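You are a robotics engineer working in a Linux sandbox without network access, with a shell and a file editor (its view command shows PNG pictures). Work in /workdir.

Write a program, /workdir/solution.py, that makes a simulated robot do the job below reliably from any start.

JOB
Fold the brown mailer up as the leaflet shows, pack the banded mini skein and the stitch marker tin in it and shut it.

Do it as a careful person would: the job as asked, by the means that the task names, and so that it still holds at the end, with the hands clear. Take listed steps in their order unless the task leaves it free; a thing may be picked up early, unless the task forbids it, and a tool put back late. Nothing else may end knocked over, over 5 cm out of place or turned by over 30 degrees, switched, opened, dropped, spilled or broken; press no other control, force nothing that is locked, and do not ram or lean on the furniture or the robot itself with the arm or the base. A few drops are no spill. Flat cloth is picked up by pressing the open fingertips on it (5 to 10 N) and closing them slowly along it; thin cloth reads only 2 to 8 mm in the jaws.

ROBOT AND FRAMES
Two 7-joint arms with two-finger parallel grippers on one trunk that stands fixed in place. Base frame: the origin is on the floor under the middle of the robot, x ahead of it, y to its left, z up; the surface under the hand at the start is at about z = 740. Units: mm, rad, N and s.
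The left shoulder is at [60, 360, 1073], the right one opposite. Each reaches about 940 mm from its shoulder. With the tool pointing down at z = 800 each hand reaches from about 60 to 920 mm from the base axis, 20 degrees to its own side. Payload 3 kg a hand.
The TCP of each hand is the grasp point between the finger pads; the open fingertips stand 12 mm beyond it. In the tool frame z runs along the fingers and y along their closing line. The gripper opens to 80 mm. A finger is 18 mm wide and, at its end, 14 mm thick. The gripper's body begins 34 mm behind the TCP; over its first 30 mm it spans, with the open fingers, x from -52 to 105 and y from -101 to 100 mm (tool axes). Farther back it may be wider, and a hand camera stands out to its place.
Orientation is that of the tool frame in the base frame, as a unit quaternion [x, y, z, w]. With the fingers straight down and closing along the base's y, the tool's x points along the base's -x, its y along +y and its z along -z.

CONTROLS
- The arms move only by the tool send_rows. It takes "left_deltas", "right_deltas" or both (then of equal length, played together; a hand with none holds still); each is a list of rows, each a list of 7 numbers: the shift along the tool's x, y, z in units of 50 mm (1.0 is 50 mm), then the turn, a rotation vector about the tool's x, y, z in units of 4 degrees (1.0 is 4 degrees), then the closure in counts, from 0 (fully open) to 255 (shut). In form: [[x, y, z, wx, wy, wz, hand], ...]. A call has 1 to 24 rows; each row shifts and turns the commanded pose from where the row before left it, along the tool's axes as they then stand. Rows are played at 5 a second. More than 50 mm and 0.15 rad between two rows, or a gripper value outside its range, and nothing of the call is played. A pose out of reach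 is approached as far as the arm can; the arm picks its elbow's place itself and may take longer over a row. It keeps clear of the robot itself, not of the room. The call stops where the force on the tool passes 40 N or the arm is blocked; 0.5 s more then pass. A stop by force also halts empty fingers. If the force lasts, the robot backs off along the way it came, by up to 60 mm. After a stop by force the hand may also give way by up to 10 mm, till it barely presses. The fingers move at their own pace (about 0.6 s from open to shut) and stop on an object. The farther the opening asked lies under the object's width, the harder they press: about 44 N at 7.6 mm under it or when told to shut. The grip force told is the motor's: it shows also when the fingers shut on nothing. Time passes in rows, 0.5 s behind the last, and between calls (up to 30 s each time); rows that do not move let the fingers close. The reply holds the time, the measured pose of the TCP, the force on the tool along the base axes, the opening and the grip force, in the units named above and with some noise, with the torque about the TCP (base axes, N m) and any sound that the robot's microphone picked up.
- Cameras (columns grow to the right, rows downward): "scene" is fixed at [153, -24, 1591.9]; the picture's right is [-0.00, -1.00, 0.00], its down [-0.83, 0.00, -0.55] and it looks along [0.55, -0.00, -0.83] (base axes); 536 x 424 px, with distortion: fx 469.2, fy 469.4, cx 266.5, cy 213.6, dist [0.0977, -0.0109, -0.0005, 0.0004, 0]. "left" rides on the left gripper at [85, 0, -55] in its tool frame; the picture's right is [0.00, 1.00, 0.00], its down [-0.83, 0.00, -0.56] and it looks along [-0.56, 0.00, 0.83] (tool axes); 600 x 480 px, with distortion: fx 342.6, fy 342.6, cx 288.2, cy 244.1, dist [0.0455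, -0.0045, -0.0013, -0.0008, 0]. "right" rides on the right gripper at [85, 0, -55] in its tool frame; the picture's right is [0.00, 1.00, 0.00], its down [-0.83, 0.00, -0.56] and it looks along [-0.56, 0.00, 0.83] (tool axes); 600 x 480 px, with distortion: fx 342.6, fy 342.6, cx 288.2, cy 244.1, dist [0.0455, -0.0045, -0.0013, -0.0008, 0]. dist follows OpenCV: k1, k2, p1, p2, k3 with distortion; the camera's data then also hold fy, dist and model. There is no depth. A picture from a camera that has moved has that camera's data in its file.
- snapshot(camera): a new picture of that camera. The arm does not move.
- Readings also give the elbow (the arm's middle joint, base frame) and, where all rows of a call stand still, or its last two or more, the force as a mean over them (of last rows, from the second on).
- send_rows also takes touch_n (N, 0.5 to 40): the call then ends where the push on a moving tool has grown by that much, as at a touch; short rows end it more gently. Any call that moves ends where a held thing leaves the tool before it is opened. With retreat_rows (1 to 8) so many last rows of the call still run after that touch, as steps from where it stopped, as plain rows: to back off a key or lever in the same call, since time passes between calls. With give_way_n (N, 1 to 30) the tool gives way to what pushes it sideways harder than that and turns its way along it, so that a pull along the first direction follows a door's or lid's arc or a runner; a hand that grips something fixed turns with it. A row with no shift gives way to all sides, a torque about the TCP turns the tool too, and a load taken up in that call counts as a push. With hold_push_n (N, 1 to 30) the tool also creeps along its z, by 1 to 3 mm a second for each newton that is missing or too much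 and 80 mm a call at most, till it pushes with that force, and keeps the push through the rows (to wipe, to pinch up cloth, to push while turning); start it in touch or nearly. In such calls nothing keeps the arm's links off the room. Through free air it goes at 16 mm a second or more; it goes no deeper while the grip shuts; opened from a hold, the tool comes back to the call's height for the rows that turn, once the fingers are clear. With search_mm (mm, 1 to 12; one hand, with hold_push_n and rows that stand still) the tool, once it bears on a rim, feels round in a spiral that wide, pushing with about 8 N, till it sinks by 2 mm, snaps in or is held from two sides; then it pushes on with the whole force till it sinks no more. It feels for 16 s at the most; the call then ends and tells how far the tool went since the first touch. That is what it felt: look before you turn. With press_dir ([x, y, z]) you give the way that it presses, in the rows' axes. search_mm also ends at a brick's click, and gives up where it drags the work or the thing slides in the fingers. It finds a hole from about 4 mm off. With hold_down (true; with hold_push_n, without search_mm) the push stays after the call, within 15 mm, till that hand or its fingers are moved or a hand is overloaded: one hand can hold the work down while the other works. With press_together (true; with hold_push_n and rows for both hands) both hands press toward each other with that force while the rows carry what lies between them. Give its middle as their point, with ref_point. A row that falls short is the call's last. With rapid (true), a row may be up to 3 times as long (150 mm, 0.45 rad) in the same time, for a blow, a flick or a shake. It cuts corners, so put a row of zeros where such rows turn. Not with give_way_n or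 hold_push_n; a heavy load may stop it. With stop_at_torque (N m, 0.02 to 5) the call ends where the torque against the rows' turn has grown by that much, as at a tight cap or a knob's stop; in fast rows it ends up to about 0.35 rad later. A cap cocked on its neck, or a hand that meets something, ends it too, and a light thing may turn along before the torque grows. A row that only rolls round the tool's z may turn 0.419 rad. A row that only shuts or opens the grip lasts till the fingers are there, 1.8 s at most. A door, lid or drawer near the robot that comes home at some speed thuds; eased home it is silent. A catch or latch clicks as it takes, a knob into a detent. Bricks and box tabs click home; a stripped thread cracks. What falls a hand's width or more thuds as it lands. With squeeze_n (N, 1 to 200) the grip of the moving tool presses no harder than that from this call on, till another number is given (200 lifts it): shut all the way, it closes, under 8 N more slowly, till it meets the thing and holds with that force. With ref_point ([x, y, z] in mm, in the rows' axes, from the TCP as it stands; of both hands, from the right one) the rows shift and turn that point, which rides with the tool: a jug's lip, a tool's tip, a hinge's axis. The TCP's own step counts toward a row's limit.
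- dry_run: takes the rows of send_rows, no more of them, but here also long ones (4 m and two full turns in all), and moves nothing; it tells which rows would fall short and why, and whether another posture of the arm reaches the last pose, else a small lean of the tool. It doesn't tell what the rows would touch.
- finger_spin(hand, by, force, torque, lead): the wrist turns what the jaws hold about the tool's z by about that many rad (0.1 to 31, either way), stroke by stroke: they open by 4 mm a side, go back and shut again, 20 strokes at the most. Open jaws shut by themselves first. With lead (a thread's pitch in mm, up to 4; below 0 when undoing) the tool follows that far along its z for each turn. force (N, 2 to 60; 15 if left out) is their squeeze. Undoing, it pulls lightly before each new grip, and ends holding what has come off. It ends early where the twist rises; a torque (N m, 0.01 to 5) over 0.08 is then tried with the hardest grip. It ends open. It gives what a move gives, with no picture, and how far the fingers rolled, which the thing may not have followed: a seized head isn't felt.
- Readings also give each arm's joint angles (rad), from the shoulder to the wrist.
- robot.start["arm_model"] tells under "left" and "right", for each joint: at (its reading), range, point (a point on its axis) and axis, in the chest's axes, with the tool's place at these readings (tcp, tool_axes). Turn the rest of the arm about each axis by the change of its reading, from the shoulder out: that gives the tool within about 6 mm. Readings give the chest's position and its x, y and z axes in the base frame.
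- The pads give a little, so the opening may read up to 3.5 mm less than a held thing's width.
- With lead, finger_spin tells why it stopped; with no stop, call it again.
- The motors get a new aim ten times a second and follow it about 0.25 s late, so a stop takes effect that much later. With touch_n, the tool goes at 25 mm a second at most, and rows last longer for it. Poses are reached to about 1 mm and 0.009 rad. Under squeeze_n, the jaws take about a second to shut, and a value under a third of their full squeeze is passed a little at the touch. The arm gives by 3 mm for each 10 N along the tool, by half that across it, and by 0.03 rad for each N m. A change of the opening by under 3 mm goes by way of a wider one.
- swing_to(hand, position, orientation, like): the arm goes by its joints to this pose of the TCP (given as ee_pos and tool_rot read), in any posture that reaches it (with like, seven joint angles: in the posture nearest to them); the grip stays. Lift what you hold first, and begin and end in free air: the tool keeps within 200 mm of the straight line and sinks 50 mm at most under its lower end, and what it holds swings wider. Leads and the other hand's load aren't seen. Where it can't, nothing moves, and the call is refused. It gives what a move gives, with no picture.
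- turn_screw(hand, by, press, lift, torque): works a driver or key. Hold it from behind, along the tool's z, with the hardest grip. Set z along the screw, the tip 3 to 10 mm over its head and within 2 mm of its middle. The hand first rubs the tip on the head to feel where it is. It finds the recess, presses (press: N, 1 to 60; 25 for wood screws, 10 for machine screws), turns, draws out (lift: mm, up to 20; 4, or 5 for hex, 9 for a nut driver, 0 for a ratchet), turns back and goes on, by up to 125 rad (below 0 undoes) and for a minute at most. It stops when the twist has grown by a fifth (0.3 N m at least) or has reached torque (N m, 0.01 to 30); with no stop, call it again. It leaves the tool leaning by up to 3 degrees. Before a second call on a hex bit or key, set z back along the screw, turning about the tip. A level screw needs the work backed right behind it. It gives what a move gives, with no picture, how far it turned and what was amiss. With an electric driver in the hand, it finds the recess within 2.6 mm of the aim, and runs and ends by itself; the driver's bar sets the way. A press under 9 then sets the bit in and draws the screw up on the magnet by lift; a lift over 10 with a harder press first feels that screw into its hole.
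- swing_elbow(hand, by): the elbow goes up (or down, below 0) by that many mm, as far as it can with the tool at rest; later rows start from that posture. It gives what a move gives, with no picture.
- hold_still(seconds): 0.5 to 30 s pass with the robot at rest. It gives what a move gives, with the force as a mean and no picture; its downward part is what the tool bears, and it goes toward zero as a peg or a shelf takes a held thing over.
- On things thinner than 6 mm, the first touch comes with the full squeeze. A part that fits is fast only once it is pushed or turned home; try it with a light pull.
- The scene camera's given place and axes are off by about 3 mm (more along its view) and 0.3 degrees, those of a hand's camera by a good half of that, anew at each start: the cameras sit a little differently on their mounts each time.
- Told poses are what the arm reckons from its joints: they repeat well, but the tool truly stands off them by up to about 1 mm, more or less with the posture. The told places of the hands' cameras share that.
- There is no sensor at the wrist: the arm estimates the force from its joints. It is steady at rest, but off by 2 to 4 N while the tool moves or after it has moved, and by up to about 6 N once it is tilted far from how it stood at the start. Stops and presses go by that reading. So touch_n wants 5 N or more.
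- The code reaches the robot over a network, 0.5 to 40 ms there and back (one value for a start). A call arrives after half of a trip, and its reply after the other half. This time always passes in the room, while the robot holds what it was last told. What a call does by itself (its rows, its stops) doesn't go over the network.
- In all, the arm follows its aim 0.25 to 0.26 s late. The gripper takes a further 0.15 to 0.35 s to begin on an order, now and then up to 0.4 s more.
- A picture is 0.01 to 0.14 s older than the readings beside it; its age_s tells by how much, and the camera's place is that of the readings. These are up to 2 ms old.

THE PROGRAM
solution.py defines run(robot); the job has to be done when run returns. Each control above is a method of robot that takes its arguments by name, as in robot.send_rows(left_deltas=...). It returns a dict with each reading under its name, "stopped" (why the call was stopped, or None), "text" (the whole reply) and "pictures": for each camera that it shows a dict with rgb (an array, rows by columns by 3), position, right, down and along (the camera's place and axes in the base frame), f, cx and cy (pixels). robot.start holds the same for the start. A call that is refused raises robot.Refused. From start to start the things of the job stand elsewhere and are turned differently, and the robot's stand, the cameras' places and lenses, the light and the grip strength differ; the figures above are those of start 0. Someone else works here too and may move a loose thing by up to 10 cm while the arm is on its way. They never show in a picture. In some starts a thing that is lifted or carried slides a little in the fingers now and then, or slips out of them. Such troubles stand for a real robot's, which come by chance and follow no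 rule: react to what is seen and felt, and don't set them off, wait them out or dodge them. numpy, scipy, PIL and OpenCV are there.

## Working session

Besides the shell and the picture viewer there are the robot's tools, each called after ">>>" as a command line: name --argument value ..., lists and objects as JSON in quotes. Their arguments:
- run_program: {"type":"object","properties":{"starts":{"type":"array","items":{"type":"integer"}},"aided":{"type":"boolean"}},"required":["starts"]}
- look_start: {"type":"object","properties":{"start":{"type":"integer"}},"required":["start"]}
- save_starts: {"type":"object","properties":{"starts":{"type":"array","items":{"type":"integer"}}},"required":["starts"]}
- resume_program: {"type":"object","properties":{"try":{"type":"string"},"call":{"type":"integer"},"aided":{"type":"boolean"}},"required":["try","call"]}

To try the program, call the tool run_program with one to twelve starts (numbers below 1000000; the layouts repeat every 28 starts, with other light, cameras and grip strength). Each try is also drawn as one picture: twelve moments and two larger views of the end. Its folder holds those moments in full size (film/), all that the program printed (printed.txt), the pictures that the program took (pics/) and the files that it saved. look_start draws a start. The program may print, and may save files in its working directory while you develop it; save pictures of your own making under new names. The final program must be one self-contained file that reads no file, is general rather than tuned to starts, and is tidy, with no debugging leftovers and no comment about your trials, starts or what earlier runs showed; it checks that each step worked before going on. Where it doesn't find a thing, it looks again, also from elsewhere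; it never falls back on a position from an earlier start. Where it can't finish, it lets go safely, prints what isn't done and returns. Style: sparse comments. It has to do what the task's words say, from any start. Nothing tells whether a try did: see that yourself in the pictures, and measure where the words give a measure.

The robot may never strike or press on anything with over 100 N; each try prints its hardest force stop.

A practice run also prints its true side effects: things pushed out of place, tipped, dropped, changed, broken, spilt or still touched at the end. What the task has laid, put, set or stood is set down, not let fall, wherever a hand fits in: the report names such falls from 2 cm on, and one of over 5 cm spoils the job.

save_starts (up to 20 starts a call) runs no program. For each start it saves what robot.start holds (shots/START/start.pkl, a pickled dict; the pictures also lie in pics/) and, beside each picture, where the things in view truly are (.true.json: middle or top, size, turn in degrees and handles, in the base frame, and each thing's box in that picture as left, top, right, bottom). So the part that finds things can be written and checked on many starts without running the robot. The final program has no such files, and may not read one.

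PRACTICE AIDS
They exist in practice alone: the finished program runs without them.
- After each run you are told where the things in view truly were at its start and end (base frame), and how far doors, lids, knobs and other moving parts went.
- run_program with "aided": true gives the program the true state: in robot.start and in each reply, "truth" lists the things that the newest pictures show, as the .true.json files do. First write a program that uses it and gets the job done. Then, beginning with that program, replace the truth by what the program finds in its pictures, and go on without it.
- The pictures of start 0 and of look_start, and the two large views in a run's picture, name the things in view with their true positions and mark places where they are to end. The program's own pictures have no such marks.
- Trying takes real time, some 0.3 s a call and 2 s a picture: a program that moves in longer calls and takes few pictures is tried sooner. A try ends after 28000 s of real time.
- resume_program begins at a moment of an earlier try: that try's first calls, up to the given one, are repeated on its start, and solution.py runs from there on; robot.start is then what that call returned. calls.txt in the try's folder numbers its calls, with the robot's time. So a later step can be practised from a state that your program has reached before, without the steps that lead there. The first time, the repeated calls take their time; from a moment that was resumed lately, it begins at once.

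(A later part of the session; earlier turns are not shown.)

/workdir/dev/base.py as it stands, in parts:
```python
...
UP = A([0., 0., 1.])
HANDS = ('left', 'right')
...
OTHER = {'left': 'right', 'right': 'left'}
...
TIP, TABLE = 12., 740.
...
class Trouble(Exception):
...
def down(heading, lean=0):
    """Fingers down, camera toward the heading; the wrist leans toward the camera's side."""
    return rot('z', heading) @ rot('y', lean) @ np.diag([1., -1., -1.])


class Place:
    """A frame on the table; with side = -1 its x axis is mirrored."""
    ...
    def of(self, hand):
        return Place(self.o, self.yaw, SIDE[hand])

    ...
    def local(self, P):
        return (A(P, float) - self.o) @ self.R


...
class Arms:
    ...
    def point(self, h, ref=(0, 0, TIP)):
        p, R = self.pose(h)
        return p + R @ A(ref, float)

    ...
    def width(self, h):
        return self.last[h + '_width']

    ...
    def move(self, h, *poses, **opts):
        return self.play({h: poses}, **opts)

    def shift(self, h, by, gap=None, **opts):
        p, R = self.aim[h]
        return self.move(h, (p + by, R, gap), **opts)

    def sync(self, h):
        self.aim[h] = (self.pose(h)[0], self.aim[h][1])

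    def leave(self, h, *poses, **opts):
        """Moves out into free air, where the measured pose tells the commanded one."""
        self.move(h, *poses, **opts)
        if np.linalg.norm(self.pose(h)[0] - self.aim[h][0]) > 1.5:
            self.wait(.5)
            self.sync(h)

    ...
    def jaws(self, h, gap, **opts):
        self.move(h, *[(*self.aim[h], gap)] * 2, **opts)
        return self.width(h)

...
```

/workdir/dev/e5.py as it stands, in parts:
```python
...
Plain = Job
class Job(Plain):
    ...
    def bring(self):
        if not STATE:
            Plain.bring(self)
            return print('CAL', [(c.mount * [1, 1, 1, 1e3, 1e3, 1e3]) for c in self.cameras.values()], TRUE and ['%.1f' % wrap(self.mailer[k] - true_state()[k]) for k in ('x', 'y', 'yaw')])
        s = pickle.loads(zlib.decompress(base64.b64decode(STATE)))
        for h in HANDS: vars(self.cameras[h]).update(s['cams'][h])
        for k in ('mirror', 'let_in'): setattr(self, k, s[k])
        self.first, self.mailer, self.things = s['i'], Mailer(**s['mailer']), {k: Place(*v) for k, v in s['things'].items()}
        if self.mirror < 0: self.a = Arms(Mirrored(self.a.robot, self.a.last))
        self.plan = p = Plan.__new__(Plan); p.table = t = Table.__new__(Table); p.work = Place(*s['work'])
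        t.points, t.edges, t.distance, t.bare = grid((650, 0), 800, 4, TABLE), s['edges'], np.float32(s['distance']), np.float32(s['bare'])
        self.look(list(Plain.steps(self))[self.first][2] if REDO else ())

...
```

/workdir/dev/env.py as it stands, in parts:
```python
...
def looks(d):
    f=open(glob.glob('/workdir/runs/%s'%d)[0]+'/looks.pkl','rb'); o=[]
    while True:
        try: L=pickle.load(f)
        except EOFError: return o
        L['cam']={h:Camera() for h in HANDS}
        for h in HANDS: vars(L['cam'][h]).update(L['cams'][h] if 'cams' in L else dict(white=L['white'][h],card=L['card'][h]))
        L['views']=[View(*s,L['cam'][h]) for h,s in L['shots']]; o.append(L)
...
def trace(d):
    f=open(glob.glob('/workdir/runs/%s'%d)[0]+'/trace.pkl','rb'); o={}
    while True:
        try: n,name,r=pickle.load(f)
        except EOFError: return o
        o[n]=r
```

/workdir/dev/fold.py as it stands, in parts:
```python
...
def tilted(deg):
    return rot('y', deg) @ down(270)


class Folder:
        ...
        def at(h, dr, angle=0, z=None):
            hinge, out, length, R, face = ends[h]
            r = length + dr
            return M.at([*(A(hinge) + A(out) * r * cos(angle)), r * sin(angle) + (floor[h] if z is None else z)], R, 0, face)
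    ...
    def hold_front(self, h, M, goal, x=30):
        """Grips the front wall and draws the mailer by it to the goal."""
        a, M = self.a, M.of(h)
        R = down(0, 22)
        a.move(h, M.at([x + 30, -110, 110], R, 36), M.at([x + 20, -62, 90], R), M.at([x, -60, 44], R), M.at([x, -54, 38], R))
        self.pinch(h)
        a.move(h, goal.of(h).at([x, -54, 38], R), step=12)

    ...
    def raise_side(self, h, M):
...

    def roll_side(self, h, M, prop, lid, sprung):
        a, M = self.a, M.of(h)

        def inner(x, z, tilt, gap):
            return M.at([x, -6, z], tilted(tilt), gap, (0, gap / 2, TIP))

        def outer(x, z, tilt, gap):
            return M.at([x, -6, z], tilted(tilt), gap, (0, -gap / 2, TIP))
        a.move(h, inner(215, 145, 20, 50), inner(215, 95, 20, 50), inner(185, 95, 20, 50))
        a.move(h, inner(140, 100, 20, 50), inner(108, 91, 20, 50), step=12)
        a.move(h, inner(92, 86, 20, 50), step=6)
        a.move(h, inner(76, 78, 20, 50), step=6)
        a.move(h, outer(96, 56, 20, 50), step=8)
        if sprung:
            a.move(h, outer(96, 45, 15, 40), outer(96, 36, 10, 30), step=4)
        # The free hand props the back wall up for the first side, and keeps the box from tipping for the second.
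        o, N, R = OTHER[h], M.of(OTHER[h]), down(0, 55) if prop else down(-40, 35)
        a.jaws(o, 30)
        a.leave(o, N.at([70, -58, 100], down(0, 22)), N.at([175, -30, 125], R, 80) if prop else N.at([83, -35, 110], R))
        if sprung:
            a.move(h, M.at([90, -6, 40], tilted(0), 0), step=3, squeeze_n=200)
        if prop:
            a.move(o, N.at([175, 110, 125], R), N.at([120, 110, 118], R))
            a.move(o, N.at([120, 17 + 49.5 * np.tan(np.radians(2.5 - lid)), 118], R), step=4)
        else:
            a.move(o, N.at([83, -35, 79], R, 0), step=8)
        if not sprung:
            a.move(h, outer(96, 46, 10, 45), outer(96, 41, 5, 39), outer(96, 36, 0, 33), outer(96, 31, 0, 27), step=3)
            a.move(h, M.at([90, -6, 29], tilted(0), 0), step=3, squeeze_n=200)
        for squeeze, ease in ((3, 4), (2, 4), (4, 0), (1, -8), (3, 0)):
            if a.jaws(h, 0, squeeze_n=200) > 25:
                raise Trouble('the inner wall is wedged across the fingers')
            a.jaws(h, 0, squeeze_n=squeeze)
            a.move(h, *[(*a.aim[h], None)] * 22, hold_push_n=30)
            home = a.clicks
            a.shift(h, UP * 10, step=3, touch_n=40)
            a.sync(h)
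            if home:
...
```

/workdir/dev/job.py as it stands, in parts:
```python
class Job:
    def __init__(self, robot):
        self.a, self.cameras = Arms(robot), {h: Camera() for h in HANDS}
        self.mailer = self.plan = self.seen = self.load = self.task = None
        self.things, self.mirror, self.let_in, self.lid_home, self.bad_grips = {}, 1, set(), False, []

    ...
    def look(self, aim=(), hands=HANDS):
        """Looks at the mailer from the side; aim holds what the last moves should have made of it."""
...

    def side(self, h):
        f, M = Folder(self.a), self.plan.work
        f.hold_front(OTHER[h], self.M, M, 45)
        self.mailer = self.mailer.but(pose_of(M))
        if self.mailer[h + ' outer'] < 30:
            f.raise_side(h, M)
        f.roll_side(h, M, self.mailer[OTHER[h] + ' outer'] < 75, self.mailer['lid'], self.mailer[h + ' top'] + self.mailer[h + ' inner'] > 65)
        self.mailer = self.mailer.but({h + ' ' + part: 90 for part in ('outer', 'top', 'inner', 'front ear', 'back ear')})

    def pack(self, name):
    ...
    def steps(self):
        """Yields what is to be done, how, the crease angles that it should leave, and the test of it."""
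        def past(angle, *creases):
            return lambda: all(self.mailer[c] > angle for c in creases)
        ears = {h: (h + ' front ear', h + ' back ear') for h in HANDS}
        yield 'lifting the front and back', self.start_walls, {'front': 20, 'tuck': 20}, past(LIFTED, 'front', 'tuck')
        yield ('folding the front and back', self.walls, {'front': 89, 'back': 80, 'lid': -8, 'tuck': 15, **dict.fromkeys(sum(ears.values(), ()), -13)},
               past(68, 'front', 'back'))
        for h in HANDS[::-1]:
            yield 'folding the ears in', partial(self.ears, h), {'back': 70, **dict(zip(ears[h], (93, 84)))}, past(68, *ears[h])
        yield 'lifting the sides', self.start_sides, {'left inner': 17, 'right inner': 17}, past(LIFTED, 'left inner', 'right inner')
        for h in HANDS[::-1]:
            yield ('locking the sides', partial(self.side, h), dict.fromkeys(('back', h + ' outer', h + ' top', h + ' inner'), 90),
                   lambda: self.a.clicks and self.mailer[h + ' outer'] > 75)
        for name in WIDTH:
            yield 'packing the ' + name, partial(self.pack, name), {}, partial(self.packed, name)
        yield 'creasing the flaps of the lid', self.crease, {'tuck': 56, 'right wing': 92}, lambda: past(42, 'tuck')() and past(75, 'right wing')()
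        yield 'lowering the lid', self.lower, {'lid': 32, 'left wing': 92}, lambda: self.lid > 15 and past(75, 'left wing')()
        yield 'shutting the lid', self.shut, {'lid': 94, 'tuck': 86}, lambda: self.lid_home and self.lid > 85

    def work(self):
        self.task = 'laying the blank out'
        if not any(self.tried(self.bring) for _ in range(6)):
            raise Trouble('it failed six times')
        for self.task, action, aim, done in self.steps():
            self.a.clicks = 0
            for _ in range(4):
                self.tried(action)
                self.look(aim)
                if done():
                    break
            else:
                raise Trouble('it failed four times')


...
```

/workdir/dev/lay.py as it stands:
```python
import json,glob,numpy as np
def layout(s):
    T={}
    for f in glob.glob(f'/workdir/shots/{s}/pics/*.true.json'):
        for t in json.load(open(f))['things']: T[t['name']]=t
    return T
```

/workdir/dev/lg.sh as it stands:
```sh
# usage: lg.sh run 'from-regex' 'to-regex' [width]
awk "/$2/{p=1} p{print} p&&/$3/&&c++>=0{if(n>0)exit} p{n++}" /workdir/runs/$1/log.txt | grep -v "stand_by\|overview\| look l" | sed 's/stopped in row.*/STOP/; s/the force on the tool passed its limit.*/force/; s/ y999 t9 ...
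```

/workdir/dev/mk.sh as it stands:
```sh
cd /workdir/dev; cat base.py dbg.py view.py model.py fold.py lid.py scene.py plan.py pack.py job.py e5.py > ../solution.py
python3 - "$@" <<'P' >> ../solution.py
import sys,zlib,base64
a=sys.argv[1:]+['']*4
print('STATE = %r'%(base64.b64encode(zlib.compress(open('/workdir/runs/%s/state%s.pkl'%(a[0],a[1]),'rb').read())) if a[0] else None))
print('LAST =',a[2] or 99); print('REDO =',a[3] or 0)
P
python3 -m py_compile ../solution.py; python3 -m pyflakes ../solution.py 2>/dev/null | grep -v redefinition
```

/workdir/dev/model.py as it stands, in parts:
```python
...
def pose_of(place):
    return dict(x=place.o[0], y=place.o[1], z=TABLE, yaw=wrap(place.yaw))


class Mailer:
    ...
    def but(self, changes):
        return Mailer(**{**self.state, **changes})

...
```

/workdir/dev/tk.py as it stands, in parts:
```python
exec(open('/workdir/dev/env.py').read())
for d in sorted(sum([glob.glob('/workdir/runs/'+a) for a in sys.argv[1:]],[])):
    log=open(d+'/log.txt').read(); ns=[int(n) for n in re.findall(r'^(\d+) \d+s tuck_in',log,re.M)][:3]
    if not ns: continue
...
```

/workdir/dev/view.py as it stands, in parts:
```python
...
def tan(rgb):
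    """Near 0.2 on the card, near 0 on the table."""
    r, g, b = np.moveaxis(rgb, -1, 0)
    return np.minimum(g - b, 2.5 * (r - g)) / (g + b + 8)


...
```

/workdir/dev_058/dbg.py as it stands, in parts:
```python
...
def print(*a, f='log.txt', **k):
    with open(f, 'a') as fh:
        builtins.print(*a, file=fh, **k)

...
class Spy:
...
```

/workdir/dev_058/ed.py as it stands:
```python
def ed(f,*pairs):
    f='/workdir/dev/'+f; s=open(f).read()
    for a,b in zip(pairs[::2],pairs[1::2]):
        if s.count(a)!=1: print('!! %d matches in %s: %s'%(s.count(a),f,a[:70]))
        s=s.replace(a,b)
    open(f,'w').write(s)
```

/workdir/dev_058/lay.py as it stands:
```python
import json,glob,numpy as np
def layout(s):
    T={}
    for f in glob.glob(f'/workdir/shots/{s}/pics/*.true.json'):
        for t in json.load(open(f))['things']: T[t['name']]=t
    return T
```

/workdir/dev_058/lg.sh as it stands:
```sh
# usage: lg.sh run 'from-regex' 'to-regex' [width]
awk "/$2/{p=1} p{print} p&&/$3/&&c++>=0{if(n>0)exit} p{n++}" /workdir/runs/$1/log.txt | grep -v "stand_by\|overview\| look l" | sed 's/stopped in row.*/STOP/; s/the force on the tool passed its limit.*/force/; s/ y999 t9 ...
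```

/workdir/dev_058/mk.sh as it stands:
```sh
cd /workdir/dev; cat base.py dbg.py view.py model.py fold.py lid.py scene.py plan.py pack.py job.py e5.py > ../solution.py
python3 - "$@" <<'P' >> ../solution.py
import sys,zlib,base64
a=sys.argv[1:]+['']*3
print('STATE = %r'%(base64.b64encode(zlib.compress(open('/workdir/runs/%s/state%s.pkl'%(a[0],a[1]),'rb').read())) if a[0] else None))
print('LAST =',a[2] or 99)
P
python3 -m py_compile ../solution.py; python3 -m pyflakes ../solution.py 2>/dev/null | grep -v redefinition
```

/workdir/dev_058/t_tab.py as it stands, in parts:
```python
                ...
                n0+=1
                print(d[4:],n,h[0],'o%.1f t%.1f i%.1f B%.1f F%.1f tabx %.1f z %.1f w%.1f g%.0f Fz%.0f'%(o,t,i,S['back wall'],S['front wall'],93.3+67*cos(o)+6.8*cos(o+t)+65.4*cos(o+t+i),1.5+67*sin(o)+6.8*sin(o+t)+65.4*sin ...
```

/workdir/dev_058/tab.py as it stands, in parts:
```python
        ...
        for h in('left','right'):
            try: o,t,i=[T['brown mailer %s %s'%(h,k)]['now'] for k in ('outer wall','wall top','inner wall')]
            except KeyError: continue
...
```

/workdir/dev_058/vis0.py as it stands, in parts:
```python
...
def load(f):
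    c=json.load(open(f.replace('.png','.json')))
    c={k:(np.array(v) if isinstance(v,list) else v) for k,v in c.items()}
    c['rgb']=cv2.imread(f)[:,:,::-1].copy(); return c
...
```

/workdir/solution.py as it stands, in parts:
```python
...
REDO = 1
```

```bash
cd /workdir/dev; python3 - <<'P'
from ed import ed
ed('fold.py',
"""        a.move(h, inner(215, 145, 20, 50), inner(215, 95, 20, 50), inner(185, 95, 20, 50))
        a.move(h, inner(140, 100, 20, 50), inner(108, 91, 20, 50), step=12)
        a.move(h, inner(92, 86, 20, 50), step=6)
        a.move(h, inner(76, 78, 20, 50), step=6)
        a.move(h, outer(96, 56, 20, 50), step=8)
        if sprung:
            a.move(h, outer(96, 45, 15, 40), outer(96, 36, 10, 30), step=4)
""","""        if sprung:
            a.move(h, inner(215, 145, 20, 50), outer(160, 110, 20, 50))
            a.move(h, outer(160, 48, 20, 50), outer(96, 48, 20, 50), outer(96, 42, 15, 40), outer(96, 36, 10, 31), step=5)
        else:
            a.move(h, inner(215, 145, 20, 50), inner(215, 95, 20, 50), inner(185, 95, 20, 50))
            a.move(h, inner(140, 100, 20, 50), inner(108, 91, 20, 50), step=12)
            a.move(h, inner(92, 86, 20, 50), step=6)
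            a.move(h, inner(76, 78, 20, 50), step=6)
            a.move(h, outer(96, 56, 20, 50), step=8)
""",
"""        if sprung:
            a.move(h, M.at([90, -6, 40], tilted(0), 0), step=3, squeeze_n=200)
""","",
""", outer(96, 36, 0, 33), outer(96, 31, 0, 27), step=3)
            a.move(h, M.at([90, -6, 29], tilted(0), 0), step=3, squeeze_n=200)
""",""", outer(96, 36, 0, 33), step=3)
        a.move(h, outer(96, 31, 0, 27), step=3)
        a.move(h, M.at([90, -6, 29], tilted(0), 0), step=3, squeeze_n=200)
""")
ed('job.py',
"""    def side(self, h):
        f, M = Folder(self.a), self.plan.work
        f.hold_front(OTHER[h], self.M, M, 45)
        self.mailer = self.mailer.but(pose_of(M))
        if self.mailer[h + ' outer'] < 30:
            f.raise_side(h, M)
        f.roll_side(h, M, self.mailer[OTHER[h] + ' outer'] < 75, self.mailer['lid'], self.mailer[h + ' top'] + self.mailer[h + ' inner'] > 65)
        self.mailer = self.mailer.but({h + ' ' + part: 90 for part in ('outer', 'top', 'inner', 'front ear', 'back ear')})
""","""    def side(self):
        \"\"\"Locks one more side; one that has sprung open waits until the other holds the back wall up.\"\"\"
        f, M, m = Folder(self.a), self.plan.work, self.mailer
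        sprung = {h: m[h + ' outer'] > 30 and m[h + ' top'] + m[h + ' inner'] > 65 for h in HANDS[::-1] if h not in self.locked}
        h = min(sprung, key=sprung.get)
        self.aim = dict.fromkeys(('back', h + ' outer', h + ' top', h + ' inner'), 90)
        f.hold_front(OTHER[h], self.M, M, 45)
        self.mailer = m.but(pose_of(M))
        if m[h + ' outer'] < 30:
            f.raise_side(h, M)
        f.roll_side(h, M, not self.locked, m['lid'], sprung[h])
        self.mailer = self.mailer.but({h + ' ' + part: 90 for part in ('outer', 'top', 'inner', 'front ear', 'back ear')})

    @property
    def locked(self):
        return [h for h in HANDS if self.mailer[h + ' outer'] > 75]
""",
"""        for h in HANDS[::-1]:
            yield ('locking the sides', partial(self.side, h), dict.fromkeys(('back', h + ' outer', h + ' top', h + ' inner'), 90),
                   lambda: self.a.clicks and self.mailer[h + ' outer'] > 75)
""","""        yield 'locking the first side', self.side, {}, lambda: self.locked
        yield 'locking the second side', self.side, {}, lambda: len(self.locked) == 2
""",
"""        for self.task, action, aim, done in self.steps():
            self.a.clicks = 0
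""","""        for self.task, action, self.aim, done in self.steps():
""",
"self.look(aim)\n","self.look(self.aim)\n",
"self.load = self.task = None","self.load = self.task = self.aim = None")
ed('fold.py',"        for squeeze, ease in","        a.clicks = 0\n        for squeeze, ease in")
ed('e5.py',"self.look(list(Plain.steps(self))[self.first][2] if REDO else ())","self.mailer = self.mailer.but(REDO or {}); self.look()")
P
sh mk.sh 065_start25 5 6 "{'right outer':51,'right top':45,'right inner':44}"
```

```text
(no output)
```

>>> resume_program --try "065_start25" --call 194 --aided true

```text
start 25: the program ran to its end; ended at 585 s after 103 calls; force stops 3, the hardest at 59 N; side effects: none; picture: runs/067_start25/film.png
truly, at the start (base frame, mm): brown mailer middle [642.0, 58.0, 741.0], turned -165.0 degrees; banded mini skein middle [840.0, 354.0, 752.0], turned 66.0 degrees; brown mailer inside top [643.0, 54.0, 743.0], turned -165.0 degrees; stitch marker tin middle [535.0, -246.0, 749.0], turned 104.0 degrees; brown mailer right lid wing middle [584.0, -137.0, 741.0], turned to 0.0 degrees (shut 90.0, open 0.0); brown mailer tuck flap middle [708.0, -189.0, 741.0], turned to -0.0 degrees (shut 90.0, open 0.0); brown mailer lid middle [687.0, -110.0, 741.0], turned to -0.0 degrees (shut 90.0, open 0.0); brown mailer right back ear middle [554.0, -55.0, 741.0], turned to 0.0 degrees (shut 90.0, open 0.0); brown mailer back wall middle [665.0, -27.0, 741.0], turned to -0.0 degrees (shut 90.0, open 0.0); mailer leaflet middle [913.0, -213.0, 873.0], turned -131.0 degrees; brown mailer left lid wing middle [790.0, -82.0, 741.0], turned to 0.0 degrees (shut 90.0, open 0.0); brown mailer right outer wall middle [519.0, 25.0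, 741.0], turned to -0.0 degrees (shut 90.0, open 0.0); brown mailer right wall top middle [484.0, 15.0, 741.0], turned to 0.0 degrees (shut 90.0, open 0.0); brown mailer left back ear middle [774.0, 4.0, 741.0], turned to 0.0 degrees (shut 90.0, open 0.0); brown mailer right inner wall middle [449.0, 6.0, 741.0], turned to 0.0 degrees (shut 90.0, open 0.0); brown mailer left outer wall middle [764.0, 91.0, 741.0], turned to -0.0 degrees (shut 90.0, open 0.0)
truly, at the end (base frame, mm): brown mailer middle [514.0, -7.0, 741.0], turned -101.0 degrees; banded mini skein middle [840.0, 354.0, 752.0], turned 66.0 degrees; brown mailer inside top [518.0, -7.0, 743.0], turned -101.0 degrees; stitch marker tin middle [630.0, -320.0, 749.0], turned 104.0 degrees; brown mailer left inner wall middle [534.0, 97.0, 815.0], turned to 61.3 degrees (shut 90.0, open 0.0); brown mailer right inner wall middle [491.0, -121.0, 819.0], turned to 25.6 degrees (shut 90.0, open 0.0); brown mailer left lid wing middle [616.0, 82.0, 857.0], turned to -0.3 degrees (shut 90.0, open 0.0); brown mailer left wall top middle [540.0, 126.0, 797.0], turned to 40.5 degrees (shut 90.0, open 0.0); brown mailer right lid wing middle [575.0, -127.0, 857.0], turned to 1.0 degrees (shut 90.0, open 0.0); brown mailer right wall top middle [487.0, -144.0, 792.0], turned to 63.1 degrees (shut 90.0, open 0.0); brown mailer tuck flap middle [607.0, -25.0, 938.0], turned to 16.4 degrees (shut 90.0, open 0.0); brown mailer left front ear middle [502.0, 88.0, 774.0], turned to 89.1 degrees (shut 90.0, open 0.0); brown mailer left outer wall middle [536.0, 106.0, 768.0], turned to 51.0 degrees (shut 90.0, open 0.0); brown mailer left back ear middle [570.0, 76.0, 779.0], turned to 86.3 degrees (shut 90.0, open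 0.0); brown mailer lid middle [596.0, -23.0, 857.0], turned to 0.3 degrees (shut 90.0, open 0.0); brown mailer right front ear middle [467.0, -89.0, 774.0], turned to 91.0 degrees (shut 90.0, open 0.0)
truly, parts that move: brown mailer right lid wing turns from 90 (shut) to 0 (open) degrees: 0 at the start, 0 to 2.3 on the way, 1 at the end; brown mailer tuck flap turns from 90 (shut) to 0 (open) degrees: -0 at the start, -0 to 16.6 on the way, 16.4 at the end; brown mailer lid turns from 90 (shut) to 0 (open) degrees: -0 at the start, -0 to 1.1 on the way, 0.3 at the end; brown mailer right back ear turns from 90 (shut) to 0 (open) degrees: 0 at the start, 0 to 116.7 on the way, 81.9 at the end; brown mailer back wall turns from 90 (shut) to 0 (open) degrees: -0 at the start, -0 to 86 on the way, 75.6 at the end; brown mailer left lid wing turns from 90 (shut) to 0 (open) degrees: 0 at the start, -0.3 to 0 on the way, -0.3 at the end; brown mailer right outer wall turns from 90 (shut) to 0 (open) degrees: -0 at the start, -0 to 54.6 on the way, 44.4 at the end; brown mailer right wall top turns from 90 (shut) to 0 (open) degrees: 0 at the start, 0 to 118.1 on the way, 63.1 at the end
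Hitch: the tabs did not click
Hitch: stopped in row 10 (left hand): the force on the tool passed its limit at 42 N (the readings are from after the stop); the commanded pose is now
Hitch: stopped in row 3 (right hand): the force on the tool passed its limit at 42 N (the readings are from after the stop); the commanded pose is now
Hitch: stopped in row 10 (left hand): the force on the tool passed its limit at 59 N (the readings are from after the stop); the commanded pose is now
Not done: locking the first side and all that follows it (it failed four times).
```

```bash
cd /workdir; sh dev/lg.sh 067_start25 'STEP 5' 'NONE' 110 | grep -v "hold_front\|stand\|raise_side\|scoop\|let_go" | sed -n '4,22p;38,60p'
```

```text
21 roll_side l(-119 -6 77.2)w49.0 lbe=90 lo=90 lt=10 li=27 
22 roll_side l(-103 -8 70.4)w48.8 lfe=96 lbe=93 lt=35 li=35 |M 500 -53 741 y-99 t0 
23 roll_side l(-74 -7 64.4)w49.5 lbe=95 lt=54 li=37 |M 501 -51 741 y-98 t0 
24 roll_side r(44 -55 38.3)w29.8 lfe=92 
25 roll_side r(174 -32 125.2)w80.0 B=72 lt=56 ro=40 ri=77 
26 roll_side r(119 110 117.8)w80.0 li=35 
27 roll_side r(118 25 118.7)w80.0 lbe=89 lt=59 li=33 rw=2 
28 roll_side l(-79 -8 36.2)w33.1 B=84 lo=89 lt=93 li=53 ro=42 |M 500 -50 741 y-100 t0 
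29 roll_side l(-80 -8 30.6)w30.2 lfe=89 li=60 |M 501 -48 741 y-99 t0 
30 roll_side l(-86 -8 31.4)w16.3 lt=79 li=90 
31 roll_side l(-86 -8 31.4)w16.2 
32 roll_side l(-87 -8 30.4)w17.1 
33 roll_side l(-87 -8 25.0)F(-1 -5 30)w17.7 B=86 li=93 |M 503 -48 741 y-99 t0 
34 roll_side l(-86 -8 25.3)F(2 1 8)w17.6 
35 roll_side r(123 27 118.7)w80.0 B=84 
36 roll_side l(-88 -7 25.3)F(1 2 6)w15.5 lt=75 li=97 
37 roll_side l(-88 -8 25.4)F(1 -1 8)w15.8 
38 roll_side l(-87 -7 25.2)F(-2 -8 28)w15.9 
39 roll_side l(-87 -7 25.4)F(2 1 7)w15.9 
55 roll_side r(122 19 118.5)w80.0 
Hitch: the tabs did not click
LOOK [(0, 65), (-397, 73), (-86, 76)] 4.2 0.3 -0.9 lid -6(1) left top 104(51) left inner 92(61) right outer 51
Hitch: STOP
LOOK [(0, 82), (338, 93), (312, 93)] 0.6 0.1 -0.3 lid -5(0) left top 104(42) left inner 92(61) right top 43(10
79 roll_side r(138 -7 118.3)w50.0 
80 roll_side r(99 -6 65.3)F(20 -1 24)w51.8 rfe=132 rbe=117 ro=49 rt=118 ri=-5 |M 502 -41 741 y-97 t0 
81 roll_side r(93 -4 71.6)w62.9 rfe=93 rbe=89 ro=52 rt=89 ri=20 STOP
Hitch: STOP
LOOK [(0, 82), (284, 92), (268, 92)] 1.5 1.9 -0.0 lid -5(0) left top 104(51) left inner 92(61) right top 48(64
Hitch: STOP
LOOK [(0, 82), (245, 92), (135, 92)] 1.1 0.5 -0.4 left top 104(40) left inner 92(61) right top 48(63) right in
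Not done: locking the first side and all that follows it (it failed four times).
```

```bash
cd /workdir/dev; cat > lt.py <<'P'
exec(open('/workdir/dev/env.py').read())
for d in sorted(sum([glob.glob('/workdir/runs/'+a) for a in sys.argv[1:]],[])):
    log=open(d+'/log.txt').read(); T=trace(d[14:]); tr={}; out=[]; prev=None
    ns={int(n):(abs(float(x)),float(z),float(w)) for n,x,z,w in re.findall(r'^(\d+) \d+s roll_side .\((\S+) \S+ ([\d.]+)\).*?w([\d.]+)',log,re.M)}
    for n in sorted(T):
        for t in T[n].get('truth',[]): tr[t['name']]={**tr.get(t['name'],{}),**t}
        if n in ns and ns[n][0]>200 and ns[n][2]>45 and ns[n][2]<55: out.append(d[14:].replace('start',''))
        if n in ns and 70<ns[n][0]<95 and 20<ns[n][1]<42 and out and 'CLICK' not in out[-1] and out[-1].count('|')<7:
            h=min(HANDS,key=lambda h:abs(T[n][h+'_width']-ns[n][2]))
            out[-1]+='|%.0f %.0f w%.0f g%.0f%s'%(*[tr['brown mailer %s %s'%(h,k)]['now'] for k in ('wall top','inner wall')],ns[n][2],T[n][h+'_gripper_force'],' CLICK' if T[n].get('heard') else '')
    print('\n'.join(out))
P
python3 lt.py '062_start1[35]' '059_start10' '059_start3' '061_start4' '065_start2[156]' '066*' '067*' | grep "|"
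```

```text
059_10|31 113 w42 g1|30 126 w28 g1|55 124 w9 g42|57 122 w9 g42|58 121 w10 g6|90 90 w11 g5 CLICK
059_10|98 42 w42 g2|98 57 w28 g1|74 106 w9 g42|74 106 w9 g42|75 105 w9 g7|91 90 w10 g6 CLICK
059_3|19 127 w42 g1|19 127 w42 g0|29 131 w26 g4|28 132 w26 g4|82 99 w12 g5|81 99 w30 g0
059_3|86 53 w42 g1|86 69 w28 g2|68 112 w9 g33|68 112 w9 g32|71 109 w9 g4|89 91 w10 g4 CLICK
061_4|29 114 w42 g1|27 128 w28 g1|52 126 w10 g28|57 122 w9 g29|58 120 w10 g4|70 109 w11 g4|82 98 w10 g2 CLICK
061_4|77 66 w42 g1|86 72 w26 g2|70 110 w9 g30|70 110 w9 g29|72 108 w9 g4|90 90 w10 g4 CLICK
062_13|30 114 w40 g0|28 128 w27 g1|55 124 w9 g31|58 122 w9 g31|58 120 w10 g4|70 109 w10 g3|69 110 w10 g2
062_13|95 44 w42 g1|95 60 w27 g1|69 111 w9 g31|69 111 w9 g31|75 105 w10 g4|90 90 w10 g4 CLICK
062_15|27 115 w42 g0|28 127 w28 g1|55 124 w9 g41|57 122 w9 g41|58 120 w10 g4|90 91 w10 g6 CLICK
062_15|96 43 w42 g1|95 60 w28 g0|70 110 w9 g41|71 110 w9 g41|72 108 w9 g6|91 89 w10 g5 CLICK
065_21|31 112 w42 g1|29 126 w28 g0|53 125 w9 g30|57 122 w9 g29|58 120 w10 g5|91 90 w11 g5 CLICK
065_21|32 111 w40 g1|31 124 w28 g0|54 125 w9 g38|57 122 w9 g38|58 120 w10 g5|70 109 w10 g5|84 96 w10 g2 CLICK
065_25|11 134 w46 g10|9 141 w43 g19|19 137 w40 g20|19 136 w40 g20
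065_25|20 125 w30 g2|27 122 w31 g8|30 122 w28 g19|31 122 w28 g18
065_25|24 122 w30 g1|30 122 w30 g7|33 122 w27 g18|34 122 w27 g18
065_26|30 112 w42 g1|28 128 w28 g1|49 127 w10 g36|56 123 w9 g30|58 121 w10 g5|90 91 w11 g6 CLICK
065_26|77 66 w42 g1|86 70 w28 g1|70 110 w9 g39|70 110 w9 g39|71 109 w9 g5|90 90 w10 g4 CLICK
066_25|19 124 w30 g1|27 123 w26 g20|30 122 w25 g18|28 120 w28 g4|38 112 w35 g4|38 112 w34 g3|38 116 w29 g20
066_25|28 118 w30 g0|31 122 w24 g21|35 122 w22 g20|32 119 w27 g4|41 111 w33 g3|41 111 w33 g4|40 117 w27 g20
067_25|93 53 w33 g1|93 60 w30 g1|79 90 w16 g18|79 91 w16 g17|78 91 w17 g4|78 93 w18 g2|78 93 w18 g2
```

```bash
cd /workdir/dev; cat > e6.py <<'P'

def run(robot):
    a = Arms(Spy(robot)); h = 'left'; M = Place([500, -50, 740], -98).of(h)
    a.gap[h] = 0
    for k in range(4):
        for t in (-10, 3):
            a.move(h, M.at([90, -6, 45], tilted(t), 0, (0, 0, -6)), turn=3, squeeze_n=200)
    a.move(h, M.at([90, -6, 27], tilted(0), 0))
    a.jaws(h, 0, squeeze_n=3)
    a.move(h, *[(*a.aim[h], None)] * 22, hold_push_n=30)
    builtins.print(''.join(l[:110] + '\n' for l in open('log.txt').read().split('\n')))
P
cat base.py dbg.py fold.py e6.py > ../solution.py; grep -c . ../runs/067_start25/calls.txt; grep "^31 " ../runs/067_start25/log.txt; grep -E "^(31|225) " ../runs/067_start25/calls.txt
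```

```text
297
31 458s roll_side l(-86 -8 31.4)w16.2  
31 50.4 s send_rows
225 457.7 s send_rows
```

>>> resume_program --try "067_start25" --call 225 --aided true

```text
start 25: the program ran to its end; ended at 477 s after 11 calls; force stops 0; side effects: yarn box right dust is still touched; yarn box left side is still touched; yarn box left roll is still touched; picture: runs/068_start25/film.png
truly, at the start (base frame, mm): brown mailer middle [642.0, 58.0, 741.0], turned -165.0 degrees; banded mini skein middle [840.0, 354.0, 752.0], turned 66.0 degrees; brown mailer inside top [643.0, 54.0, 743.0], turned -165.0 degrees; stitch marker tin middle [535.0, -246.0, 749.0], turned 104.0 degrees; brown mailer right lid wing middle [584.0, -137.0, 741.0], turned to 0.0 degrees (shut 90.0, open 0.0); brown mailer tuck flap middle [708.0, -189.0, 741.0], turned to -0.0 degrees (shut 90.0, open 0.0); brown mailer lid middle [687.0, -110.0, 741.0], turned to -0.0 degrees (shut 90.0, open 0.0); brown mailer right back ear middle [554.0, -55.0, 741.0], turned to 0.0 degrees (shut 90.0, open 0.0); brown mailer back wall middle [665.0, -27.0, 741.0], turned to -0.0 degrees (shut 90.0, open 0.0); mailer leaflet middle [913.0, -213.0, 873.0], turned -131.0 degrees; brown mailer left lid wing middle [790.0, -82.0, 741.0], turned to 0.0 degrees (shut 90.0, open 0.0); brown mailer right outer wall middle [519.0, 25.0, 741.0], turned to -0.0 degrees (shut 90.0, open 0.0); brown mailer right wall top middle [484.0, 15.0, 741.0], turned to 0.0 degrees (shut 90.0, open 0.0); brown mailer left back ear middle [774.0, 4.0, 741.0], turned to 0.0 degrees (shut 90.0, open 0.0); brown mailer right inner wall middle [449.0, 6.0, 741.0], turned to 0.0 degrees (shut 90.0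, open 0.0); brown mailer left outer wall middle [764.0, 91.0, 741.0], turned to -0.0 degrees (shut 90.0, open 0.0)
truly, at the end (base frame, mm): brown mailer middle [502.0, -49.0, 741.0], turned -98.0 degrees; banded mini skein middle [840.0, 354.0, 752.0], turned 66.0 degrees; stitch marker tin middle [630.0, -320.0, 749.0], turned 104.0 degrees; brown mailer left outer wall middle [514.0, 44.0, 775.0], turned to 90.4 degrees (shut 90.0, open 0.0); brown mailer left wall top middle [514.0, 40.0, 808.0], turned to 91.3 degrees (shut 90.0, open 0.0); brown mailer right lid wing middle [546.0, -162.0, 861.0], turned to 2.6 degrees (shut 90.0, open 0.0); brown mailer right inner wall middle [485.0, -172.0, 818.0], turned to 76.4 degrees (shut 90.0, open 0.0); brown mailer right wall top middle [482.0, -191.0, 791.0], turned to 10.0 degrees (shut 90.0, open 0.0); brown mailer right back ear middle [521.0, -146.0, 775.0], turned to 81.6 degrees (shut 90.0, open 0.0); brown mailer front wall middle [448.0, -41.0, 775.0], turned to 89.6 degrees (shut 90.0, open 0.0); brown mailer right outer wall middle [486.0, -165.0, 765.0], turned to 43.5 degrees (shut 90.0, open 0.0); brown mailer back wall middle [557.0, -56.0, 775.0], turned to 86.1 degrees (shut 90.0, open 0.0); brown mailer left lid wing middle [576.0, 49.0, 861.0], turned to -0.3 degrees (shut 90.0, open 0.0); brown mailer right front ear middle [459.0, -134.0, 774.0], turned to 89.7 degrees (shut 90.0, open 0.0); brown mailer lid middle [562.0, -57.0, 861.0], turned to 1.5 degrees (shut 90.0, open 0.0); brown mailer tuck flap middle [557.0, -56.0, 942.0], turned to 16.4 degrees (shut 90.0, open 0.0)
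truly, parts that move: brown mailer right lid wing turns from 90 (shut) to 0 (open) degrees: 0 at the start, 0 to 2.6 on the way, 2.6 at the end; brown mailer tuck flap turns from 90 (shut) to 0 (open) degrees: -0 at the start, -0 to 16.6 on the way, 16.4 at the end; brown mailer lid turns from 90 (shut) to 0 (open) degrees: -0 at the start, -0 to 1.5 on the way, 1.5 at the end; brown mailer right back ear turns from 90 (shut) to 0 (open) degrees: 0 at the start, 0 to 82.6 on the way, 81.6 at the end; brown mailer back wall turns from 90 (shut) to 0 (open) degrees: -0 at the start, -0 to 86.1 on the way, 86.1 at the end; brown mailer left lid wing turns from 90 (shut) to 0 (open) degrees: 0 at the start, -0.3 to 0 on the way, -0.3 at the end; brown mailer right outer wall turns from 90 (shut) to 0 (open) degrees: -0 at the start, -0 to 51.4 on the way, 43.5 at the end; brown mailer right wall top turns from 90 (shut) to 0 (open) degrees: 0 at the start, 0 to 13.7 on the way, 10 at the end
1 460s run l(-91 -7 29.1)F(3 1 10)w11.7 F=90 B=86 lfe=90 lbe=90 rbe=81 lo=90 lt=71 li=110 ro=43 rt=10 ri=76 rw
2 461s run l(-90 -7 28.0)F(-0 -0 9)w9.3  
3 463s run l(-91 -8 27.1)F(3 -0 6)w11.6 lt=80 li=100  heard: click, click
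4 464s run l(-90 -8 26.3)w9.3 |M 502 -49 743 y-98 t1 
5 466s run l(-91 -8 25.8)w11.6 |M 502 -47 742 y-98 t0 
6 467s run l(-90 -8 24.9)w9.3 rfe=90 |M 502 -49 744 y-98 t1 
7 469s run l(-91 -8 25.3)w11.6 |M 502 -47 742 y-98 t0 
8 470s run l(-91 -7 25.0)w9.3 |M 501 -49 744 y-98 t2 
9 471s run l(-90 -7 24.9)w9.3 |M 501 -49 741 y-98 t0 
10 472s run l(-89 -8 25.1)w9.5  
11 477s run l(-90 -8 23.5)F(-2 -8 29)w10.1 lt=91 li=89
```

```bash
cd /workdir; grep -E "^(6[3-9]|9[0-5]) " runs/067_start25/log.txt | grep "roll_side" | sed 's/stopped in row/ROW/' | cut -c1-140; python3 -c "
import pickle
s=pickle.load(open('/workdir/shots/25/start.pkl','rb')); print([k for k in s]); print(s['text'][-200:])"
```

```text
['stopped', 'text', 'time', 'left_ee_pos', 'left_tool_rot', 'left_wrist_force', 'left_moment', 'left_width', 'left_gripper_force', 'left_joint angles', 'left_elbow', 'right_ee_pos', 'right_tool_rot', 'right_wrist_force', 'right_moment', 'right_width', 'right_gripper_force', 'right_joint angles', 'right_elbow', 'chest position', 'chest axes', 'pictures', 'arm_model']
les: [0.133, 0.147, 0.082, 2.114, -0.014, 0.883, 0.223]
right_elbow: [184.8, -336.1, 1373.9]
chest position: [-0.0, -0.1, 1073.1]
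chest axes: [[1.0, -0.0002, 0.0], [0.0002, 1.0, 0.0], [0.0, 0.0, 1.0]]
```

```bash
cd /workdir; grep -B2 "stopped in row 10" runs/067_start25/log.txt | grep -v "^Hitch\|LOOK" | sed 's/stopped in row/ROW/' | cut -c1-150
```

```text
61 519s stand l(-183 -80 270.1)w80.0 r(193 -54 269.5)w80.0  
66 524s hold_front l(-32 -58 64.3)w36.0 B=78 lbe=99 lt=42 |M 508 -39 741 y-102 t0 ROW 10 (left hand): the force on the tool passed its limit at 42 N (
--
87 566s stand l(-173 -69 269.4)w80.0 r(202 -70 269.2)w79.6  
92 571s hold_front l(-9 -62 62.0)w35.9 B=76 lbe=95 lt=40 |M 514 -7 741 y-101 t0 ROW 10 (left hand): the force on the tool passed its limit at 59 N (th
```

```bash
cd /workdir/dev; python3 - <<'P'
import re
s=open('fold.py').read()
i=s.index("    def roll_side(")
s=s[:i]+'''    def roll_side(self, h, M, first, lid, sprung):
        """Rolls the raised side over the ears and locks it; the other hand begins on the front wall."""
        a, M = self.a, M.of(h)

        def inner(x, z):
            return M.at([x, -6, z], tilted(20), 50, (0, 25, TIP))

        def outer(z, tilt, gap):
            return M.at([96, -6, z], tilted(tilt), gap, (0, -gap / 2, TIP))
        a.move(h, inner(215, 145), inner(215, 95), inner(185, 95))
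        a.move(h, inner(140, 100), inner(108, 91), step=12)
        if sprung:
            a.move(h, inner(100, 64), outer(47, 20, 50), outer(42, 15, 40), outer(36, 10, 31), step=5)
        else:
            a.move(h, inner(92, 86), inner(76, 78), step=4)
            a.move(h, outer(56, 20, 50), step=8)
        # The free hand props the back wall up for the first side, and keeps the box from tipping for the second.
        o, N, R = OTHER[h], M.of(OTHER[h]), down(0, 55) if first else down(-40, 35)
        a.jaws(o, 30)
        a.leave(o, N.at([70, -58, 100], down(0, 22)), N.at([175, -30, 125], R, 80) if first else N.at([83, -35, 110], R))
        if first:
            a.move(o, N.at([175, 110, 125], R), N.at([120, 110, 118], R))
            a.move(o, N.at([120, 17 + 49.5 * np.tan(np.radians(2.5 - lid)), 118], R), step=4)
        else:
            a.move(o, N.at([83, -35, 79], R, 0), step=8)
        if not sprung:
            a.move(h, outer(46, 10, 45), outer(41, 5, 39), outer(36, 0, 33), step=3)
        a.move(h, outer(31, 0, 27), step=3)
        a.move(h, M.at([90, -6, 29], tilted(0), 0), step=3, squeeze_n=200)
        self.lock(h, M, first)
        a.jaws(h, 30, squeeze_n=200)
        a.leave(h, M.at([90, -6, 110], tilted(0)))
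        a.move(h, M.at([200, -60, 120], down(315)))
        way = [[125, 50, 120], [190, 50, 125]] if first else [[110, -50, 115]]
        a.move(o, *[N.at(p, R) for p in way], N.at([250, -20, 100], down(0)))

    def lock(self, h, M, propped):
        """Closes the double wall, rocking it where the squeeze is not enough, and presses its tabs into their slots."""
        a = self.a
        a.clicks = 0
        for squeeze, wide, ease in ((3, 11, 4), (2, 0, 4), (4, 11, 0), (1, 0, -8), (3, 0, 0)):
            if a.jaws(h, 0, squeeze_n=200) > 35:
                raise Trouble('the inner wall is wedged across the fingers')
            for limit in (wide, 11, 11):
                if a.width(h) > limit:
                    z = M.local(a.point(h))[2]
                    a.move(h, *[M.at([90, -6, z + 18], tilted(t), 0, (0, 0, TIP - 18)) for t in (-10, -10, 3, 3, 0)], turn=3)
            a.jaws(h, 0, squeeze_n=squeeze)
            a.move(h, *[(*a.aim[h], None)] * 22, hold_push_n=30)
            home = a.clicks
            a.shift(h, UP * 10, step=3, touch_n=40)
            a.sync(h)
            if home:
                return
            if propped:
                a.shift(OTHER[h], M.R @ [0, ease, 0])
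        if not a.clicks:
            raise Trouble('the tabs did not click')
'''
open('fold.py','w').write(s)
from ed import ed
ed('job.py',"        self.aim = dict.fromkeys(('back'","""        if sprung[h] and not self.locked:
            raise Trouble('both sides have sprung open')
        self.aim = dict.fromkeys(('back'""")
P
sh mk.sh 065_start14 11 11 "{'lid':53,'tuck':40}"
```

```text
(no output)
```

>>> resume_program --try "065_start14" --call 360 --aided true

```text
start 14: the program ran to its end; ended at 1050 s after 130 calls; force stops 0; side effects: none; picture: runs/069_start14/film.png
truly, at the start (base frame, mm): brown mailer middle [610.0, -8.0, 741.0], turned -137.0 degrees; banded mini skein middle [751.0, 282.0, 752.0], turned -16.0 degrees; brown mailer inside top [613.0, -11.0, 743.0], turned -137.0 degrees; stitch marker tin middle [561.0, -301.0, 749.0], turned -149.0 degrees; brown mailer right back ear middle [585.0, -149.0, 741.0], turned to 0.0 degrees (shut 90.0, open 0.0); brown mailer right inner wall middle [464.0, -145.0, 741.0], turned to 0.0 degrees (shut 90.0, open 0.0); brown mailer right wall top middle [490.0, -120.0, 741.0], turned to -0.0 degrees (shut 90.0, open 0.0); brown mailer right outer wall middle [517.0, -95.0, 741.0], turned to -0.0 degrees (shut 90.0, open 0.0); brown mailer right lid wing middle [650.0, -208.0, 741.0], turned to 0.0 degrees (shut 90.0, open 0.0); brown mailer left front ear middle [635.0, 132.0, 741.0], turned to -0.0 degrees (shut 90.0, open 0.0); brown mailer front wall middle [551.0, 55.0, 741.0], turned to 0.0 degrees (shut 90.0, open 0.0); brown mailer right front ear middle [468.0, -23.0, 741.0], turned to -0.0 degrees (shut 90.0, open 0.0); brown mailer back wall middle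 [670.0, -73.0, 741.0], turned to -0.0 degrees (shut 90.0, open 0.0); brown mailer left outer wall middle [703.0, 78.0, 741.0], turned to -0.0 degrees (shut 90.0, open 0.0); brown mailer left wall top middle [730.0, 103.0, 741.0], turned to 0.0 degrees (shut 90.0, open 0.0); brown mailer lid middle [728.0, -135.0, 741.0], turned to -0.0 degrees (shut 90.0, open 0.0)
truly, at the end (base frame, mm): brown mailer middle [304.0, -191.0, 87.0], turned 172.0 degrees; brown mailer inside top [305.0, -189.0, 83.0], turned 172.0 degrees
truly, parts that move: brown mailer right back ear turns from 90 (shut) to 0 (open) degrees: 0 at the start, -4.9 to 139.6 on the way, 89.5 at the end; brown mailer right inner wall turns from 90 (shut) to 0 (open) degrees: 0 at the start, 0 to 128.8 on the way, 90.8 at the end; brown mailer right wall top turns from 90 (shut) to 0 (open) degrees: -0 at the start, -4.1 to 90.6 on the way, 88.6 at the end; brown mailer right outer wall turns from 90 (shut) to 0 (open) degrees: -0 at the start, -0 to 90.5 on the way, 89.6 at the end; brown mailer right lid wing turns from 90 (shut) to 0 (open) degrees: 0 at the start, -1.1 to 159.3 on the way, 89.4 at the end; brown mailer left front ear turns from 90 (shut) to 0 (open) degrees: -0 at the start, -25.4 to 158.3 on the way, 89.5 at the end; brown mailer front wall turns from 90 (shut) to 0 (open) degrees: 0 at the start, 0 to 147.2 on the way, 91.1 at the end; brown mailer right front ear turns from 90 (shut) to 0 (open) degrees: -0 at the start, -25.4 to 158.7 on the way, 89.5 at the end
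  return _methods._mean(a, axis=axis, dtype=dtype,
  ret = ret.dtype.type(ret / rcount)
Hitch: the mailer cannot be made out in the pictures
Not done: shutting the lid and all that follows it (the mailer cannot be made out in the pictures).
```

```bash
cd /workdir; sh dev/lg.sh 069_start14 'LOOK' 'NONE' 135 | grep -v "stand.*w[0-9.]* $" | sed 's/|[ST] [-0-9 yt]*//g' | head -62
```

```text
LOOK [(0, 99), (-80, 99), (-131, 99)] -2.2 1.2 0.8 
STEP 11 shutting the lid after call 5
6 take_tuck r(212 41 199.6)w43.6 rbe=90 
7 take_tuck r(59 -63 126.6)w43.6 F=84 B=91 
8 take_tuck r(59 -64 126.9)w2.6 tuck=38 
9 bend_hinge r(57 38 194.9)w2.6 lid=32 tuck=31 |M 497 -112 767 y-99 t23
10 bend_hinge |M 495 -113 768 y-99 t24
11 bend_hinge r(59 -28 165.3)w2.6 lid=39 tuck=37 |M 501 -112 747 y-99 t6
12 drop_tuck r(59 -28 164.8)w29.6 |M 501 -112 742 y-99 t0
13 drop_tuck r(157 -35 164.8)w29.6 lid=43 tuck=40 |M 494 -119 741 y-94 t0
14 drop_tuck r(222 -6 193.9)w43.6 
15 drop_tuck r(231 -7 169.9)w43.6 
LOOK [(0, 89), (-93, 82), (-61, 91)] -2.5 1.4 0.2 front 89(84) tuck 35(40)
21 tuck_in l(-16 -42 177.8)w0.0 r(24 39 92.8)w75.6 
22 tuck_in l(-15 -49 103.9)F(-2 -11 7)w0.0 r(23 31 86.4)F(3 9 -4)w76.3 lid=58 tuck=94 |M 497 -120 743 y-96 t2
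23 tuck_in l(-15 -60 73.5)F(-3 -7 5)w0.0 r(22 22 79.1)F(4 7 -2)w76.3 F=91 lid=73 tuck=90 |M 497 -121 741 y-97 t0
24 tuck_in l(-146 -110 150.0)w0.0 lid=64 tuck=52 |M 493 -119 741 y-97 t0
25 tuck_in r(22 26 67.0)F(1 -0 9)w75.6 lid=87 tuck=44 rw=91 |M 487 -119 741 y-97 t0
26 tuck_in tuck=41 
27 tuck_in r(21 88 135.4)w75.6 lid=54 lbe=90 
LOOK [(0, 98), (-67, 99), (-90, 98)] -1.1 0.9 0.4 
33 take_tuck r(211 45 199.6)w43.6 
34 take_tuck r(58 -63 125.5)w43.6 
35 take_tuck r(58 -64 125.7)w2.6 
36 bend_hinge r(56 43 195.3)w2.6 lid=35 tuck=35 |M 471 -118 775 y-96 t29
37 bend_hinge 
38 bend_hinge r(59 -25 164.1)w2.6 lid=40 tuck=40 |M 479 -117 749 y-97 t8
39 drop_tuck r(58 -26 164.1)w30.6 |M 479 -118 742 y-96 t1
40 drop_tuck r(149 -33 164.6)w30.6 lid=44 |M 467 -133 741 y-89 t0
41 drop_tuck r(215 -7 195.1)w43.6 
42 drop_tuck r(223 -8 170.6)w43.6 
LOOK [(0, 98), (-92, 97), (-93, 98)] -0.8 1.2 1.1 
48 tuck_in l(-16 -42 178.5)w0.0 r(23 40 92.5)w76.0 
49 tuck_in l(-14 -47 103.1)F(-2 -9 4)w0.0 r(24 30 86.4)F(3 7 -6)w76.8 lid=59 tuck=101 |M 471 -133 743 y-90 t2
50 tuck_in l(-13 -60 74.4)F(-2 -6 2)w0.0 r(23 22 78.6)F(3 7 -3)w76.7 lid=74 tuck=90 |M 472 -133 741 y-91 t0 
51 tuck_in l(-146 -109 149.6)w0.0 lid=64 tuck=54 |M 468 -133 741 y-91 t0
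52 tuck_in r(22 24 67.3)F(2 1 10)w76.1 lid=87 tuck=45 |M 463 -133 741 y-91 t0
53 tuck_in tuck=42 
54 tuck_in r(20 88 136.1)w76.0 lid=54 
LOOK [(0, 97), (-61, 97), (-111, 97)] -1.3 0.7 1.4 
60 take_tuck r(210 49 200.1)w44.0 
61 take_tuck r(60 -62 125.7)w44.0 
62 take_tuck r(59 -63 125.8)w2.6 tuck=41 
63 bend_hinge r(57 46 194.7)w2.6 lid=35 tuck=37 |M 444 -133 776 y-90 t30
65 bend_hinge r(59 -25 163.5)w2.6 lid=40 tuck=41 |M 455 -132 749 y-91 t8
66 drop_tuck r(59 -24 163.4)w30.6 |M 454 -132 742 y-91 t1
67 drop_tuck r(114 -43 163.4)w30.6 lid=44 |M 425 -178 741 y-67 t0
68 drop_tuck r(185 -37 197.5)w43.6 
69 drop_tuck r(193 -40 170.6)w43.6 
LOOK [(0, 22), (837, 27), (2941, 97)] -1.9 0.7 0.5 
75 tuck_in l(-17 -41 177.3)w0.0 r(24 40 92.6)w75.6 
76 tuck_in l(-14 -52 103.8)F(-3 -12 8)w0.0 r(24 29 86.6)F(3 10 -8)w76.7 lid=60 tuck=100 |M 430 -176 742 y-70 t1
77 tuck_in l(-14 -64 74.4)F(-5 -8 5)w0.0 r(23 21 79.1)F(4 7 -2)w76.4 lid=76 tuck=88 
78 tuck_in l(-146 -112 150.1)w0.0 lid=62 tuck=55 |M 427 -177 741 y-70 t5
79 tuck_in r(22 16 65.9)F(1 -1 8)w75.9 lid=86 tuck=47 |M 427 -178 741 y-70 t10
80 tuck_in tuck=45 
81 tuck_in r(20 81 136.5)w75.6 lid=54 |M 427 -177 741 y-70 t0
LOOK [(0, 95), (30, 95), (-138, 92)] -1.4 0.6 0.5 
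87 take_tuck r(210 46 199.1)w43.6 
88 take_tuck r(58 -61 126.2)w43.6 
89 take_tuck r(58 -61 126.1)w2.6 tuck=43 
90 bend_hinge r(58 46 193.0)w2.6 lid=35 tuck=39 |M 409 -183 776 y-70 t29
```

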